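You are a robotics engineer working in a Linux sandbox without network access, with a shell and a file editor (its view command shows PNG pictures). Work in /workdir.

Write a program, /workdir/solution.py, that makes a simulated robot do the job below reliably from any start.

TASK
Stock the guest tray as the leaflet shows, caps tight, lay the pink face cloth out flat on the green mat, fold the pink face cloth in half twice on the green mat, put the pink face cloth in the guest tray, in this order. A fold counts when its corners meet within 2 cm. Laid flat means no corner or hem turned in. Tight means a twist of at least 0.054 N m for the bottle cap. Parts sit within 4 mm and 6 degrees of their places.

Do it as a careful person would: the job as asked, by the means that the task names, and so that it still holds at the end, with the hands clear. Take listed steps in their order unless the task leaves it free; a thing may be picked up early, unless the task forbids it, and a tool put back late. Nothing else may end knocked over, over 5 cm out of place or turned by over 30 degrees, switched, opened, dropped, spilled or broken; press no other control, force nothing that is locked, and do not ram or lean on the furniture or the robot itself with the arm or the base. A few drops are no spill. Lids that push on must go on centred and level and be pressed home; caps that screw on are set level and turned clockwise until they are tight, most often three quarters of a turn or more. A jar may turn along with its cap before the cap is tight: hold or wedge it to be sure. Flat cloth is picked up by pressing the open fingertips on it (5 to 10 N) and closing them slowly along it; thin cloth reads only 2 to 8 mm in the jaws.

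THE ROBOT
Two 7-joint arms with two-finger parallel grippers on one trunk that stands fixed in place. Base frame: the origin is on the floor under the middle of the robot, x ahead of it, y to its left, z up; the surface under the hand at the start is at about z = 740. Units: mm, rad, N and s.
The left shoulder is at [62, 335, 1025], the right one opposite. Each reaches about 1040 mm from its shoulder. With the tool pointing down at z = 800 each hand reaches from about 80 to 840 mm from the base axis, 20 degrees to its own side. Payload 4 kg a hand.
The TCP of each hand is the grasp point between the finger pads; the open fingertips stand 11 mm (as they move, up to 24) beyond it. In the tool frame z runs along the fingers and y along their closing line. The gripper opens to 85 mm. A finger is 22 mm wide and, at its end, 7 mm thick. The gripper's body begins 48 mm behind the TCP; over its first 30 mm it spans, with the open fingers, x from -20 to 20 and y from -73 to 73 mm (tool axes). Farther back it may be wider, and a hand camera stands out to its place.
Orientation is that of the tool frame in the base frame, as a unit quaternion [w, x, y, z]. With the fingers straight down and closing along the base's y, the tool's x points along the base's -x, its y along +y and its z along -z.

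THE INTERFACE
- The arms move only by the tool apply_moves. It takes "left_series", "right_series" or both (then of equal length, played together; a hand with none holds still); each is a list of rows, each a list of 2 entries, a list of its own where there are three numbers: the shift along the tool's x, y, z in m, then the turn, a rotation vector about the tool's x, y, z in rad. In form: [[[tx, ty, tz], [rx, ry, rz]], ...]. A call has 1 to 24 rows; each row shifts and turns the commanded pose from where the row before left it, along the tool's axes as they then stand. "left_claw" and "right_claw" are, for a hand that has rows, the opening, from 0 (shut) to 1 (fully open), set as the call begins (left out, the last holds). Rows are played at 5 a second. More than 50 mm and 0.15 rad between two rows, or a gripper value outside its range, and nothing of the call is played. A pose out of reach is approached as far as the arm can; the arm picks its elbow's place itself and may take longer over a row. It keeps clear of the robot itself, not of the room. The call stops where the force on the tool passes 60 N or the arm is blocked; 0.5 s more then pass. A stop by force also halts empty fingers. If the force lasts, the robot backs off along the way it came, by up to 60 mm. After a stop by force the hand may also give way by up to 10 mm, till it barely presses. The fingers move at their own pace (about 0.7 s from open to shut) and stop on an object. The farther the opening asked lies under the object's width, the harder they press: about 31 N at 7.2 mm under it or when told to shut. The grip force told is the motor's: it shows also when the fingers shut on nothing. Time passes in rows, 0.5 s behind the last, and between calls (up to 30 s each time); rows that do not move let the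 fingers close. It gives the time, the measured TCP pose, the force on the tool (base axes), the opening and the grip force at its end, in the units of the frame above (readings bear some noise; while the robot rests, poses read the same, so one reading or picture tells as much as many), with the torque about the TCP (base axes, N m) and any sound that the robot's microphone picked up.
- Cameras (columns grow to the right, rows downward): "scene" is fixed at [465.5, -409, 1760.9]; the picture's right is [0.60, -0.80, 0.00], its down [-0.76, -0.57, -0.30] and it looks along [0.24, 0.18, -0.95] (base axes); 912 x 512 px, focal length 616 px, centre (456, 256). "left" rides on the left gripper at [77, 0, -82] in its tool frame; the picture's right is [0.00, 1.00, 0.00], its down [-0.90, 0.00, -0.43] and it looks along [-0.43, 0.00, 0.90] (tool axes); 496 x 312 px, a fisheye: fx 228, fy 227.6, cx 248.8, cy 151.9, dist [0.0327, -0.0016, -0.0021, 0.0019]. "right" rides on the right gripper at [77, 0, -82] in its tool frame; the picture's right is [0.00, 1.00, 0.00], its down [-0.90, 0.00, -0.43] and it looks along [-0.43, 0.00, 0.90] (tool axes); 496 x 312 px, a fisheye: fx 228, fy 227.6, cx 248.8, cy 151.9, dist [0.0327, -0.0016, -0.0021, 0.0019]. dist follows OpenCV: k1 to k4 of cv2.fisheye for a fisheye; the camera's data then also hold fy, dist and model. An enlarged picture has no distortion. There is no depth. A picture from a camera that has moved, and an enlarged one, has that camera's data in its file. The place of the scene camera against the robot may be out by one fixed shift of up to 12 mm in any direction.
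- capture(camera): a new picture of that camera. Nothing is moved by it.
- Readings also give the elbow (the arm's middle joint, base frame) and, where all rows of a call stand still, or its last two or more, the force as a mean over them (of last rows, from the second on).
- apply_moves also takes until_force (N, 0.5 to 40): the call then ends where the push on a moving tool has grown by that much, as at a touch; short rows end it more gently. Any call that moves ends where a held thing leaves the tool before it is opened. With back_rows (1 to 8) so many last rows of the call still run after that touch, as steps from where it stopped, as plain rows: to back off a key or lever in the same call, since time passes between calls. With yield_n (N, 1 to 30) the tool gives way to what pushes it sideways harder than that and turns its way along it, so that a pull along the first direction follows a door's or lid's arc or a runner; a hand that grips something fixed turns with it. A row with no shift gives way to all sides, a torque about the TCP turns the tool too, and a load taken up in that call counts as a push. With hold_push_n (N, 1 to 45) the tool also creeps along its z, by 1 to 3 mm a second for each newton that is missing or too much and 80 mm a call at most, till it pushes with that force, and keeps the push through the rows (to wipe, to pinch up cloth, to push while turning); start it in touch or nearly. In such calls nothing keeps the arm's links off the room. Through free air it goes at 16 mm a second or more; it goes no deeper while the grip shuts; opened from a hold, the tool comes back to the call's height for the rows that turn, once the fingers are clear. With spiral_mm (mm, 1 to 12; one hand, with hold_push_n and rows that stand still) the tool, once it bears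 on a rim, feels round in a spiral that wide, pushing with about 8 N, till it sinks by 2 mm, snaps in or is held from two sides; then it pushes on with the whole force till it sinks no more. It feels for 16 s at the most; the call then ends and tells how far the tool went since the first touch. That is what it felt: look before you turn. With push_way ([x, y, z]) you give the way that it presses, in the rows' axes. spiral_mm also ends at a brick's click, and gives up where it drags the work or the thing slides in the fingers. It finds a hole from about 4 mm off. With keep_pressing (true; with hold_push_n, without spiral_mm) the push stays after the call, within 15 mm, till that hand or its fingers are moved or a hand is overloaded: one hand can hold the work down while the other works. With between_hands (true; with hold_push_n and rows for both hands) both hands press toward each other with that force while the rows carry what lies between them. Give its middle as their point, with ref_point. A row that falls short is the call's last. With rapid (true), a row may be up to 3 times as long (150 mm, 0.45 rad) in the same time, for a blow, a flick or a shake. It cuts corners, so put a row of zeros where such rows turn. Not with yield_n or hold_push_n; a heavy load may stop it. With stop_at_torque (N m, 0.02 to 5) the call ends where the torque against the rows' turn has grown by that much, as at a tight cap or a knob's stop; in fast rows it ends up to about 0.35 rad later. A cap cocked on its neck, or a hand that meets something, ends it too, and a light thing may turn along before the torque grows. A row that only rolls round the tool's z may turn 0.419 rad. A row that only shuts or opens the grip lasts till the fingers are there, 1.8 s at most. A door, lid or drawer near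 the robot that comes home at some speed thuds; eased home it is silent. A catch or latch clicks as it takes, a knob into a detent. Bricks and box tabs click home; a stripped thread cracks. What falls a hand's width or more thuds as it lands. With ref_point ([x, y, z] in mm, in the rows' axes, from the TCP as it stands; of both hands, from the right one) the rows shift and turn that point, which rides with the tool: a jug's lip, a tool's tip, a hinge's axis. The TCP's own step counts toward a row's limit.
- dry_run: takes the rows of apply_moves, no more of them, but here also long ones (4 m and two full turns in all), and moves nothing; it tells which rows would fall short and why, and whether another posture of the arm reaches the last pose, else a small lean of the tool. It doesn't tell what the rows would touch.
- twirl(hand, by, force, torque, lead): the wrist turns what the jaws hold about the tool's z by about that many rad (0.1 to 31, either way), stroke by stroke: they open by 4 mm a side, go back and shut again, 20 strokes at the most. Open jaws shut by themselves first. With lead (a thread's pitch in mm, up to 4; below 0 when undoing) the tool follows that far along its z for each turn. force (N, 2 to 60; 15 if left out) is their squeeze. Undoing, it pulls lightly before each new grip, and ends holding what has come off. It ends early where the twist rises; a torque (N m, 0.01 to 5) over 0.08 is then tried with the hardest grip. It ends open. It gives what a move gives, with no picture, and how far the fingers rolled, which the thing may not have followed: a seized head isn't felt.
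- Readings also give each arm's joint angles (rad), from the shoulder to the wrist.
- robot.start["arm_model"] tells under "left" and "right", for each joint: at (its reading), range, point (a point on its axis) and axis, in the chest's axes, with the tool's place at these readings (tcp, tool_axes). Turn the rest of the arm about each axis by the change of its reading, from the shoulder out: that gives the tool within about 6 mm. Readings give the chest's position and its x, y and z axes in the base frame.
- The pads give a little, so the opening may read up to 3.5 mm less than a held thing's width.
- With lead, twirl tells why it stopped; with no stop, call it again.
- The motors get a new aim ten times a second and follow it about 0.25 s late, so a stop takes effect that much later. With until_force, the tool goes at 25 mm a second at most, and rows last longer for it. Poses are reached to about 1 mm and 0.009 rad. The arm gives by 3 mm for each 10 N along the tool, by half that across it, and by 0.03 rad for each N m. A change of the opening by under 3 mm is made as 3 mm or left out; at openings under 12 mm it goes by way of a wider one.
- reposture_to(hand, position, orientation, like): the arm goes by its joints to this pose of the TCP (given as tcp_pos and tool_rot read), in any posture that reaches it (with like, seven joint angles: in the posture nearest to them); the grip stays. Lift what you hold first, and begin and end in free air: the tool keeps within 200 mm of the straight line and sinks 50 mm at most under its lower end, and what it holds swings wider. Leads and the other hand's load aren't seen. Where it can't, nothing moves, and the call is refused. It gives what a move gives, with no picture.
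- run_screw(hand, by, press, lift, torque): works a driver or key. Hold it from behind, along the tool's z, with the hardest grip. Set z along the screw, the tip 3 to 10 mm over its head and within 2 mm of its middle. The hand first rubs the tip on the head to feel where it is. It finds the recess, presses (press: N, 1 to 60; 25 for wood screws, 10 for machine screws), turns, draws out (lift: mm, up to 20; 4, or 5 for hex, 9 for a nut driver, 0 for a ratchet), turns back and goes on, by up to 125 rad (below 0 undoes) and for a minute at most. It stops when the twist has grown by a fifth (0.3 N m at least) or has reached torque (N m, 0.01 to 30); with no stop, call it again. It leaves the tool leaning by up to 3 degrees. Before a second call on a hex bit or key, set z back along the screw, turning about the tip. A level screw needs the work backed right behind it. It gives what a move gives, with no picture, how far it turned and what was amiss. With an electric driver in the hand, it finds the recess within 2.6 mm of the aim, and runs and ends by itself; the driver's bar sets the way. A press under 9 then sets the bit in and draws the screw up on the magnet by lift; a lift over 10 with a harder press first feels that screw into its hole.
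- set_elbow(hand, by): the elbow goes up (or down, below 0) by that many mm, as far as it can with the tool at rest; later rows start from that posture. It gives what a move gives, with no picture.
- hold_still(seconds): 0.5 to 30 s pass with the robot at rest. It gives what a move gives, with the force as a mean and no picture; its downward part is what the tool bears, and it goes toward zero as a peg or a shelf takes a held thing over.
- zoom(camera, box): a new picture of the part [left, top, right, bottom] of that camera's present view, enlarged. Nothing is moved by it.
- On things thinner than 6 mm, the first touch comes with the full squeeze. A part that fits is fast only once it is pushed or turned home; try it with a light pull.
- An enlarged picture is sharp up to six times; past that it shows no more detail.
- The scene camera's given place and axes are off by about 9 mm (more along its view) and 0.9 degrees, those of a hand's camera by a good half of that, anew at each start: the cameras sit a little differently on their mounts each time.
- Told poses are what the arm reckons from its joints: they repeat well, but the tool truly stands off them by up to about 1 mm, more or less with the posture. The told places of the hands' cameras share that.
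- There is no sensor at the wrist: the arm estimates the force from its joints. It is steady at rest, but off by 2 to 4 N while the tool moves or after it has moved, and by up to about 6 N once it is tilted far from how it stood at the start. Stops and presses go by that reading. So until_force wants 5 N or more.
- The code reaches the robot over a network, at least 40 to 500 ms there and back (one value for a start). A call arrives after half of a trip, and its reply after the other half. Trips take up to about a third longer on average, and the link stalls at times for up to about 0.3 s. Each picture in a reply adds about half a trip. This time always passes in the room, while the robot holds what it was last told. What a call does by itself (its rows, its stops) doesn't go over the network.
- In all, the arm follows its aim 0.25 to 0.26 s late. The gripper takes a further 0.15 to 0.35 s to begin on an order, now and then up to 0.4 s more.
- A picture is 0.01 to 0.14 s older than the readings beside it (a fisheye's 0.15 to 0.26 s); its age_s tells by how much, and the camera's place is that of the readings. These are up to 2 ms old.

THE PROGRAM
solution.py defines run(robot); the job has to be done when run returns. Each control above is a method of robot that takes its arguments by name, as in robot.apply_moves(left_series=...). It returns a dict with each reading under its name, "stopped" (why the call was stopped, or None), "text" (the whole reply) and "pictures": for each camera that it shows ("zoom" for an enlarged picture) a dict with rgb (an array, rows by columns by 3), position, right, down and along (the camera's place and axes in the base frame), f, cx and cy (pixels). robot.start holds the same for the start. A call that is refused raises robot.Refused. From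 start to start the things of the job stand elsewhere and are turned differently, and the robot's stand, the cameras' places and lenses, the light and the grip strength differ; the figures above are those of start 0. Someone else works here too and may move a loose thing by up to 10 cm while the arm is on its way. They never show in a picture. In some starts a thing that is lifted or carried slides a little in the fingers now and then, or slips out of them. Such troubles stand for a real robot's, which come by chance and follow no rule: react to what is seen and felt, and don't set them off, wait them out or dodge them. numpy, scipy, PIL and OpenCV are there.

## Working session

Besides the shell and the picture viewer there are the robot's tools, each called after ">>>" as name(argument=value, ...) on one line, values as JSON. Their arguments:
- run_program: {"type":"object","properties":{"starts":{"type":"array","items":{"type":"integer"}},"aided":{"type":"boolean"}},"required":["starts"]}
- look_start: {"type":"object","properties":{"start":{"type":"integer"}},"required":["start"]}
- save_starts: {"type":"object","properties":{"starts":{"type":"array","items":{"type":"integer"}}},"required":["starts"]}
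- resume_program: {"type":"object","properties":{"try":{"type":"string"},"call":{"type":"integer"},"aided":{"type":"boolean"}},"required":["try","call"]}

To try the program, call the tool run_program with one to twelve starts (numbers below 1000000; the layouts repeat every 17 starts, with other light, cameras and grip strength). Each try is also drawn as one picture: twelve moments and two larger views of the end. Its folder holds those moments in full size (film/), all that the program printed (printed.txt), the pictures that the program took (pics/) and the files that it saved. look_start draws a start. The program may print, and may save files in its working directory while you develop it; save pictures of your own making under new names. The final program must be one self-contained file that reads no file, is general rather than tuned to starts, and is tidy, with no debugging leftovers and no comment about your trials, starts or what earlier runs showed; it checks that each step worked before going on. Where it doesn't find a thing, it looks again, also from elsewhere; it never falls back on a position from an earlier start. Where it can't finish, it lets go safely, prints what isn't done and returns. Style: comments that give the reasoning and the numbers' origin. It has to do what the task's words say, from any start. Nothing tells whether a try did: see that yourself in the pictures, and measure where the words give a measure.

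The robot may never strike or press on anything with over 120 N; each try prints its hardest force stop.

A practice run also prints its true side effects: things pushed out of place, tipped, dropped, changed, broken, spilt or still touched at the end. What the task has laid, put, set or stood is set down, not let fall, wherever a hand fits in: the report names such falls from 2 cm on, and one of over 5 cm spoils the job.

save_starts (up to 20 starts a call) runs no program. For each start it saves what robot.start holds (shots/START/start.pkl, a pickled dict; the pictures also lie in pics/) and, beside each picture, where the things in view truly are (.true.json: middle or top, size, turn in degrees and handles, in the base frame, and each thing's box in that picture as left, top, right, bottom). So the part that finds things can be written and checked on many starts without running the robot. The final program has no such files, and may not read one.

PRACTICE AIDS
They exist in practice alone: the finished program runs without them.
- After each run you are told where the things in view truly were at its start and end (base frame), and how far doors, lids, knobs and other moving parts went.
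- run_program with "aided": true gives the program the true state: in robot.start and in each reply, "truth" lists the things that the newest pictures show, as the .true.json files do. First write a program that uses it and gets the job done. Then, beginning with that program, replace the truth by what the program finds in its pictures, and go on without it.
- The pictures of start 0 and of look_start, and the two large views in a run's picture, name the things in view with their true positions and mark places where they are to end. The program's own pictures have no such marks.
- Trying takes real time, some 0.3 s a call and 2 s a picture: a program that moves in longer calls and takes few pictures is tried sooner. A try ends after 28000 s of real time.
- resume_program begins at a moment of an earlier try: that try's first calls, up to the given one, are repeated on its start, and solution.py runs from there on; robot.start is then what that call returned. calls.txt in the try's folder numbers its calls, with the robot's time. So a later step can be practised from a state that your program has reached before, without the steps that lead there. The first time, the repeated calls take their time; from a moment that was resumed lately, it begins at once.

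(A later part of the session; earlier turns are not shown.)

```bash
cd /workdir && nproc; for d in runs/080_start* ; do echo $d $(stat -c '%y' $d/solution.py | cut -c12-19) $(stat -c '%y' $d/film.png | cut -c12-19) $(stat -c '%y' $d/pics/000_scene.png | cut -c12-19) $(tail -1 $d/calls.txt | cut -c1-20); done; stat -c '%y %n' solution.py dev_bak8/solution_final3.py; echo; for d in $(ls -d runs/* | grep -v '^runs/080'); do echo $d $(stat -c '%y' $d/calls.txt | cut -c6-19) $(wc -l < $d/calls.txt) $(tail -1 $d/calls.txt | cut -c1-20); done | tail -75; grep -n "find_parts(" solution.py; cat build.sh 2>/dev/null; ls dev
```

```text
2
runs/080_start5100 21:46:53 00:00:00 00:00:00 759 1258.9 s apply_m
runs/080_start5101 21:45:50 00:00:00 00:00:00 552 911.1 s apply_mo
runs/080_start5103 21:46:57 00:00:00 00:00:00 555 1039.6 s apply_m
runs/080_start5104 21:45:50 00:00:00 00:00:00 542 830.5 s apply_mo
runs/080_start5105 21:45:51 00:00:00 00:00:00 573 883.0 s apply_mo
runs/080_start5106 21:46:52 00:00:00 00:00:00 546 838.1 s apply_mo
runs/080_start5107 21:46:51 00:00:00 00:00:00 255 387.4 s apply_mo
runs/080_start5108 21:45:50 00:00:00 00:00:00 526 938.0 s apply_mo
runs/080_start5110 21:46:53 00:00:00 00:00:00 612 938.9 s apply_mo
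runs/080_start5112 21:46:51 00:00:00 00:00:00 610 981.9 s apply_mo
runs/080_start5115 21:45:49 00:00:00 00:00:00 536 848.0 s apply_mo
runs/080_start5116 21:45:49 00:00:00 00:00:00 1039 1917.1 s apply_
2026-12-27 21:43:50.587504952 +0000 solution.py
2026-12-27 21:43:51.692648760 +0000 dev_bak8/solution_final3.py

runs/047_start247 01-01 00:00:00 143 143 280.5 s zoom
runs/047_start248 01-01 00:00:00 144 144 296.8 s zoom
runs/048_start249 01-01 00:00:00 165 165 307.4 s zoom
runs/048_start250 01-01 00:00:00 163 163 284.2 s zoom
runs/048_start251 01-01 00:00:00 164 164 289.7 s zoom
runs/048_start252 01-01 00:00:00 140 140 269.5 s zoom
runs/049_start253 01-01 00:00:00 155 155 277.2 s zoom
runs/049_start254 01-01 00:00:00 156 156 313.2 s zoom
runs/049_start255 01-01 00:00:00 158 158 284.7 s zoom
runs/049_start257 01-01 00:00:00 178 178 399.0 s zoom
runs/050_start257 01-01 00:00:00 166 166 362.2 s zoom
runs/051_start257 01-01 00:00:00 192 192 415.5 s zoom
runs/052_start257 01-01 00:00:00 188 188 410.1 s zoom
runs/053_start258 01-01 00:00:00 183 183 403.1 s apply_mo
runs/053_start259 01-01 00:00:00 155 155 285.5 s zoom
runs/053_start260 01-01 00:00:00 164 164 299.4 s zoom
runs/053_start266 01-01 00:00:00 154 154 270.5 s zoom
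runs/054_start272 01-01 00:00:00 472 472 719.5 s apply_mo
runs/054_start274 01-01 00:00:00 405 405 695.4 s apply_mo
runs/054_start275 01-01 00:00:00 348 348 511.2 s apply_mo
runs/054_start283 01-01 00:00:00 611 611 1227.7 s apply_m
runs/055_start274 01-01 00:00:00 395 395 652.6 s capture
runs/056_start274 01-01 00:00:00 458 458 831.7 s apply_mo
runs/057_start290 01-01 00:00:00 468 468 738.0 s apply_mo
runs/057_start296 01-01 00:00:00 469 469 849.2 s apply_mo
runs/057_start297 01-01 00:00:00 464 464 751.0 s apply_mo
runs/057_start298 01-01 00:00:00 470 470 764.6 s apply_mo
runs/057_start299 01-01 00:00:00 487 487 830.9 s apply_mo
runs/057_start302 01-01 00:00:00 475 475 859.6 s apply_mo
runs/057_start303 01-01 00:00:00 523 523 961.4 s apply_mo
runs/057_start305 01-01 00:00:00 480 480 752.5 s apply_mo
runs/058_start305 01-01 00:00:00 575 575 856.8 s zoom
runs/059_start305 01-01 00:00:00 664 664 966.8 s zoom
runs/060_start305 01-01 00:00:00 593 593 923.4 s zoom
runs/061_start1700 01-01 00:00:00 521 521 947.7 s apply_mo
runs/061_start1701 01-01 00:00:00 532 532 970.1 s apply_mo
runs/061_start1702 01-01 00:00:00 876 876 1652.7 s apply_m
runs/061_start1703 01-01 00:00:00 713 713 1462.4 s apply_m
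runs/061_start1704 01-01 00:00:00 535 535 853.3 s apply_mo
runs/061_start1705 01-01 00:00:00 536 536 861.9 s apply_mo
runs/061_start1706 01-01 00:00:00 526 526 914.6 s apply_mo
runs/061_start1707 01-01 00:00:00 555 555 854.0 s apply_mo
runs/061_start1711 01-01 00:00:00 533 533 973.6 s apply_mo
runs/061_start1712 01-01 00:00:00 533 533 1023.1 s apply_m
runs/061_start1714 01-01 00:00:00 582 582 916.9 s apply_mo
runs/061_start1715 01-01 00:00:00 537 537 835.6 s apply_mo
runs/062_start1714 01-01 00:00:00 535 535 853.2 s zoom
runs/063_start1714 01-01 00:00:00 530 530 850.5 s zoom
runs/064_start1714 01-01 00:00:00 520 520 843.0 s zoom
runs/065_start1714 01-01 00:00:00 513 513 838.3 s capture
runs/066_start1714 01-01 00:00:00 513 513 838.3 s capture
runs/067_start1714 01-01 00:00:00 513 513 838.4 s capture
runs/068_start1714 01-01 00:00:00 522 522 847.5 s zoom
runs/069_start1714 01-01 00:00:00 523 523 846.6 s zoom
runs/070_start1714 01-01 00:00:00 535 535 852.5 s zoom
runs/071_start1714 01-01 00:00:00 527 527 849.8 s zoom
runs/072_start1714 01-01 00:00:00 514 514 839.9 s zoom
runs/073_start1714 01-01 00:00:00 516 516 842.9 s zoom
runs/074_start3402 01-01 00:00:00 653 653 1325.9 s apply_m
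runs/074_start3404 01-01 00:00:00 505 505 887.7 s apply_mo
runs/074_start3405 01-01 00:00:00 547 547 904.9 s apply_mo
runs/074_start3407 01-01 00:00:00 882 882 1710.7 s apply_m
runs/074_start3408 01-01 00:00:00 509 509 804.1 s apply_mo
runs/074_start3409 01-01 00:00:00 564 564 989.9 s apply_mo
runs/074_start3410 01-01 00:00:00 582 582 965.2 s apply_mo
runs/074_start3411 01-01 00:00:00 721 721 1350.3 s apply_m
runs/074_start3412 01-01 00:00:00 92 92 151.8 s apply_mov
runs/074_start3413 01-01 00:00:00 544 544 902.3 s apply_mo
runs/074_start3414 01-01 00:00:00 599 599 1023.7 s apply_m
runs/074_start3416 01-01 00:00:00 796 796 1392.5 s apply_m
runs/075_start1714 01-01 00:00:00 542 542 853.4 s zoom
runs/076_start1714 01-01 00:00:00 525 525 855.5 s zoom
runs/077_start1714 01-01 00:00:00 516 516 839.9 s zoom
runs/078_start1714 01-01 00:00:00 483 483 795.5 s capture
runs/079_start1714 01-01 00:00:00 524 524 863.7 s apply_mo
639:def find_parts(view, kind, around, half, z=None):
1145:                for xy in find_parts(view, kind, room.tray.middle, 170.0):
1230:            for xy in [] if kind in self.seated else find_parts(view, kind, tray.middle, height - 10):
1363:        found = [p for p in find_parts(view, kind, xy, 34.0, foot + tall) if dist(p, xy) < 12]
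1491:            found = find_parts(view, 'soap', well, 34.0)
1639:                if any(dist(xy, well) < 5 for xy in find_parts(view, top, well, 30.0, level)):
base0.py
cm.sh
cp.py
e1.py
e_cap.py
e_drag.py
e_end.py
e_fold.py
e_lay.py
e_pat.py
e_snag.py
e_stock1.py
e_stow.py
e_stow2.py
final.sh
last.sh
lay.sh
lib.py
m1_motion.py
m2_vision.py
m2b_find.py
m2c_shape.py
m3_room.py
m4_stock.py
m5_cloth.py
m6_run.py
m9_dev.py
mont.py
off.py
ortho.py
sl.sh
sn.sh
st.py
states.py
stowcall.py
v.sh
x.sh
x_cloth.py
xl.sh
zm.shstat: cannot statx 'runs/002_start13/calls.txt': No such file or directory
bash: runs/002_start13/calls.txt: No such file or directory
tail: cannot open 'runs/002_start13/calls.txt' for reading: No such file or directory
```

```bash
cd /workdir && for d in $(ls -d runs/* | awk -F'[/_]' '!s[$2]++' | tail -42); do echo $d $(stat -c '%y' $d/solution.py | cut -c6-19) dir $(stat -c '%y' $d | cut -c6-19) $(tail -1 $d/calls.txt | cut -c1-16) n=$(ls -d ${d%%_*}_* | wc -l); done; cat dev/final.sh; sed -n 1625,1650p solution.py
```

```text
runs/039_start227 12-27 09:20:46 dir 12-27 09:28:54 121 212.7 s zoom n=4
runs/040_start231 12-27 09:32:04 dir 12-27 09:41:19 123 239.1 s zoom n=4
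runs/041_start219 12-27 09:50:15 dir 12-27 09:58:58 122 236.4 s zoom n=4
runs/042_start219 12-27 10:05:03 dir 12-27 10:16:02 128 240.9 s zoom n=1
runs/043_start237 12-27 10:16:36 dir 12-27 10:27:34 127 234.2 s zoom n=1
runs/044_start238 12-27 10:31:03 dir 12-27 10:40:32 140 273.5 s zoom n=4
runs/045_start219 12-27 10:50:47 dir 12-27 10:54:15 140 253.5 s zoom n=1
runs/046_start241 12-27 10:56:17 dir 12-27 11:18:35 450 752.9 s appl n=4
runs/047_start245 12-27 11:46:30 dir 12-27 12:02:13 142 293.6 s zoom n=4
runs/048_start249 12-27 12:07:33 dir 12-27 12:25:49 165 307.4 s zoom n=4
runs/049_start253 12-27 12:28:41 dir 12-27 12:44:55 155 277.2 s zoom n=4
runs/050_start257 12-27 12:51:11 dir 12-27 13:06:19 166 362.2 s zoom n=1
runs/051_start257 12-27 13:08:13 dir 12-27 13:14:42 192 415.5 s zoom n=1
runs/052_start257 12-27 13:14:59 dir 12-27 13:21:39 188 410.1 s zoom n=1
runs/053_start258 12-27 13:24:14 dir 12-27 13:45:02 183 403.1 s appl n=4
runs/054_start272 12-27 13:49:02 dir 12-27 14:11:38 472 719.5 s appl n=4
runs/055_start274 12-27 14:47:53 dir 12-27 15:02:05 395 652.6 s capt n=1
runs/056_start274 12-27 15:03:20 dir 12-27 15:14:23 458 831.7 s appl n=1
runs/057_start290 12-27 15:24:42 dir 12-27 15:50:27 468 738.0 s appl n=8
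runs/058_start305 12-27 16:02:35 dir 12-27 16:30:42 575 856.8 s zoom n=1
runs/059_start305 12-27 16:35:38 dir 12-27 16:41:47 664 966.8 s zoom n=1
runs/060_start305 12-27 16:43:36 dir 12-27 16:47:46 593 923.4 s zoom n=1
runs/061_start1700 12-27 16:50:39 dir 12-27 17:20:06 521 947.7 s appl n=12
runs/062_start1714 12-27 18:01:39 dir 12-27 18:23:50 535 853.2 s zoom n=1
runs/063_start1714 12-27 18:30:19 dir 12-27 18:34:37 530 850.5 s zoom n=1
runs/064_start1714 12-27 18:35:30 dir 12-27 18:39:08 520 843.0 s zoom n=1
runs/065_start1714 12-27 18:40:10 dir 12-27 18:43:28 513 838.3 s capt n=1
runs/066_start1714 12-27 18:43:45 dir 12-27 18:46:40 513 838.3 s capt n=1
runs/067_start1714 12-27 18:46:58 dir 12-27 18:50:16 513 838.4 s capt n=1
runs/068_start1714 12-27 18:52:15 dir 12-27 18:56:11 522 847.5 s zoom n=1
runs/069_start1714 12-27 18:57:16 dir 12-27 19:00:52 523 846.6 s zoom n=1
runs/070_start1714 12-27 19:02:34 dir 12-27 19:07:17 535 852.5 s zoom n=1
runs/071_start1714 12-27 19:08:31 dir 12-27 19:12:38 527 849.8 s zoom n=1
runs/072_start1714 12-27 19:16:11 dir 12-27 19:19:49 514 839.9 s zoom n=1
runs/073_start1714 12-27 19:31:35 dir 12-27 19:35:34 516 842.9 s zoom n=1
runs/074_start3402 12-27 19:38:45 dir 12-27 20:19:54 653 1325.9 s app n=12
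runs/075_start1714 12-27 20:53:25 dir 12-27 20:58:06 542 853.4 s zoom n=1
runs/076_start1714 12-27 21:00:36 dir 12-27 21:05:18 525 855.5 s zoom n=1
runs/077_start1714 12-27 21:07:07 dir 12-27 21:09:59 516 839.9 s zoom n=1
runs/078_start1714 12-27 21:13:36 dir 12-27 21:14:14 483 795.5 s capt n=1
runs/079_start1714 12-27 21:14:39 dir 12-27 21:19:18 524 863.7 s appl n=1
runs/080_start5100 12-27 21:46:53 dir 12-27 22:39:09 759 1258.9 s app n=12
#!/bin/bash
cd /workdir/dev; cat m1_motion.py m2_vision.py m2b_find.py m2c_shape.py m3_room.py m4_stock.py m5_cloth.py m6_run.py | grep -v '#DEV' > ../solution.py
python3 -c "exec(open('../solution.py').read())" && echo built; python3 -m pyflakes ../solution.py 2>/dev/null; wc ../solution.py
        self.seat('soap')
        self.square_soap()
        self.done.add('stock')

    def check_stock(self):
        """Makes sure that the capped bottles and the soap still stand in their wells."""
        amiss, tray = set(WELLS), self.room.tray
        # The caps' tops are clearest with the camera over the wells' end.
        yaws = sorted(self.yaws('right', tray.middle, tray.yaw, 45.0), key=lambda y: abs(wrap(y - tray.yaw - 180)))
        for yaw in yaws[:4]:
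            view = self.overview(yaw - arm_heading('right', tray.middle))
            for kind in WELLS:
                well = self.room.tray.well(kind)
                top, level = ('cap', CAP_ON + 15) if kind in BOTTLES else (kind, None)
                if any(dist(xy, well) < 5 for xy in find_parts(view, top, well, 30.0, level)):
                    amiss.discard(kind)
            if not amiss:
                return
        self.done.discard('stock')
        if amiss != {'soap'}:
            raise Trouble(f'the {" and the ".join(sorted(amiss))} left its well')
        self.seated.discard('soap')
        self.seat('soap')
        self.square_soap()
        self.done.add('stock')
```

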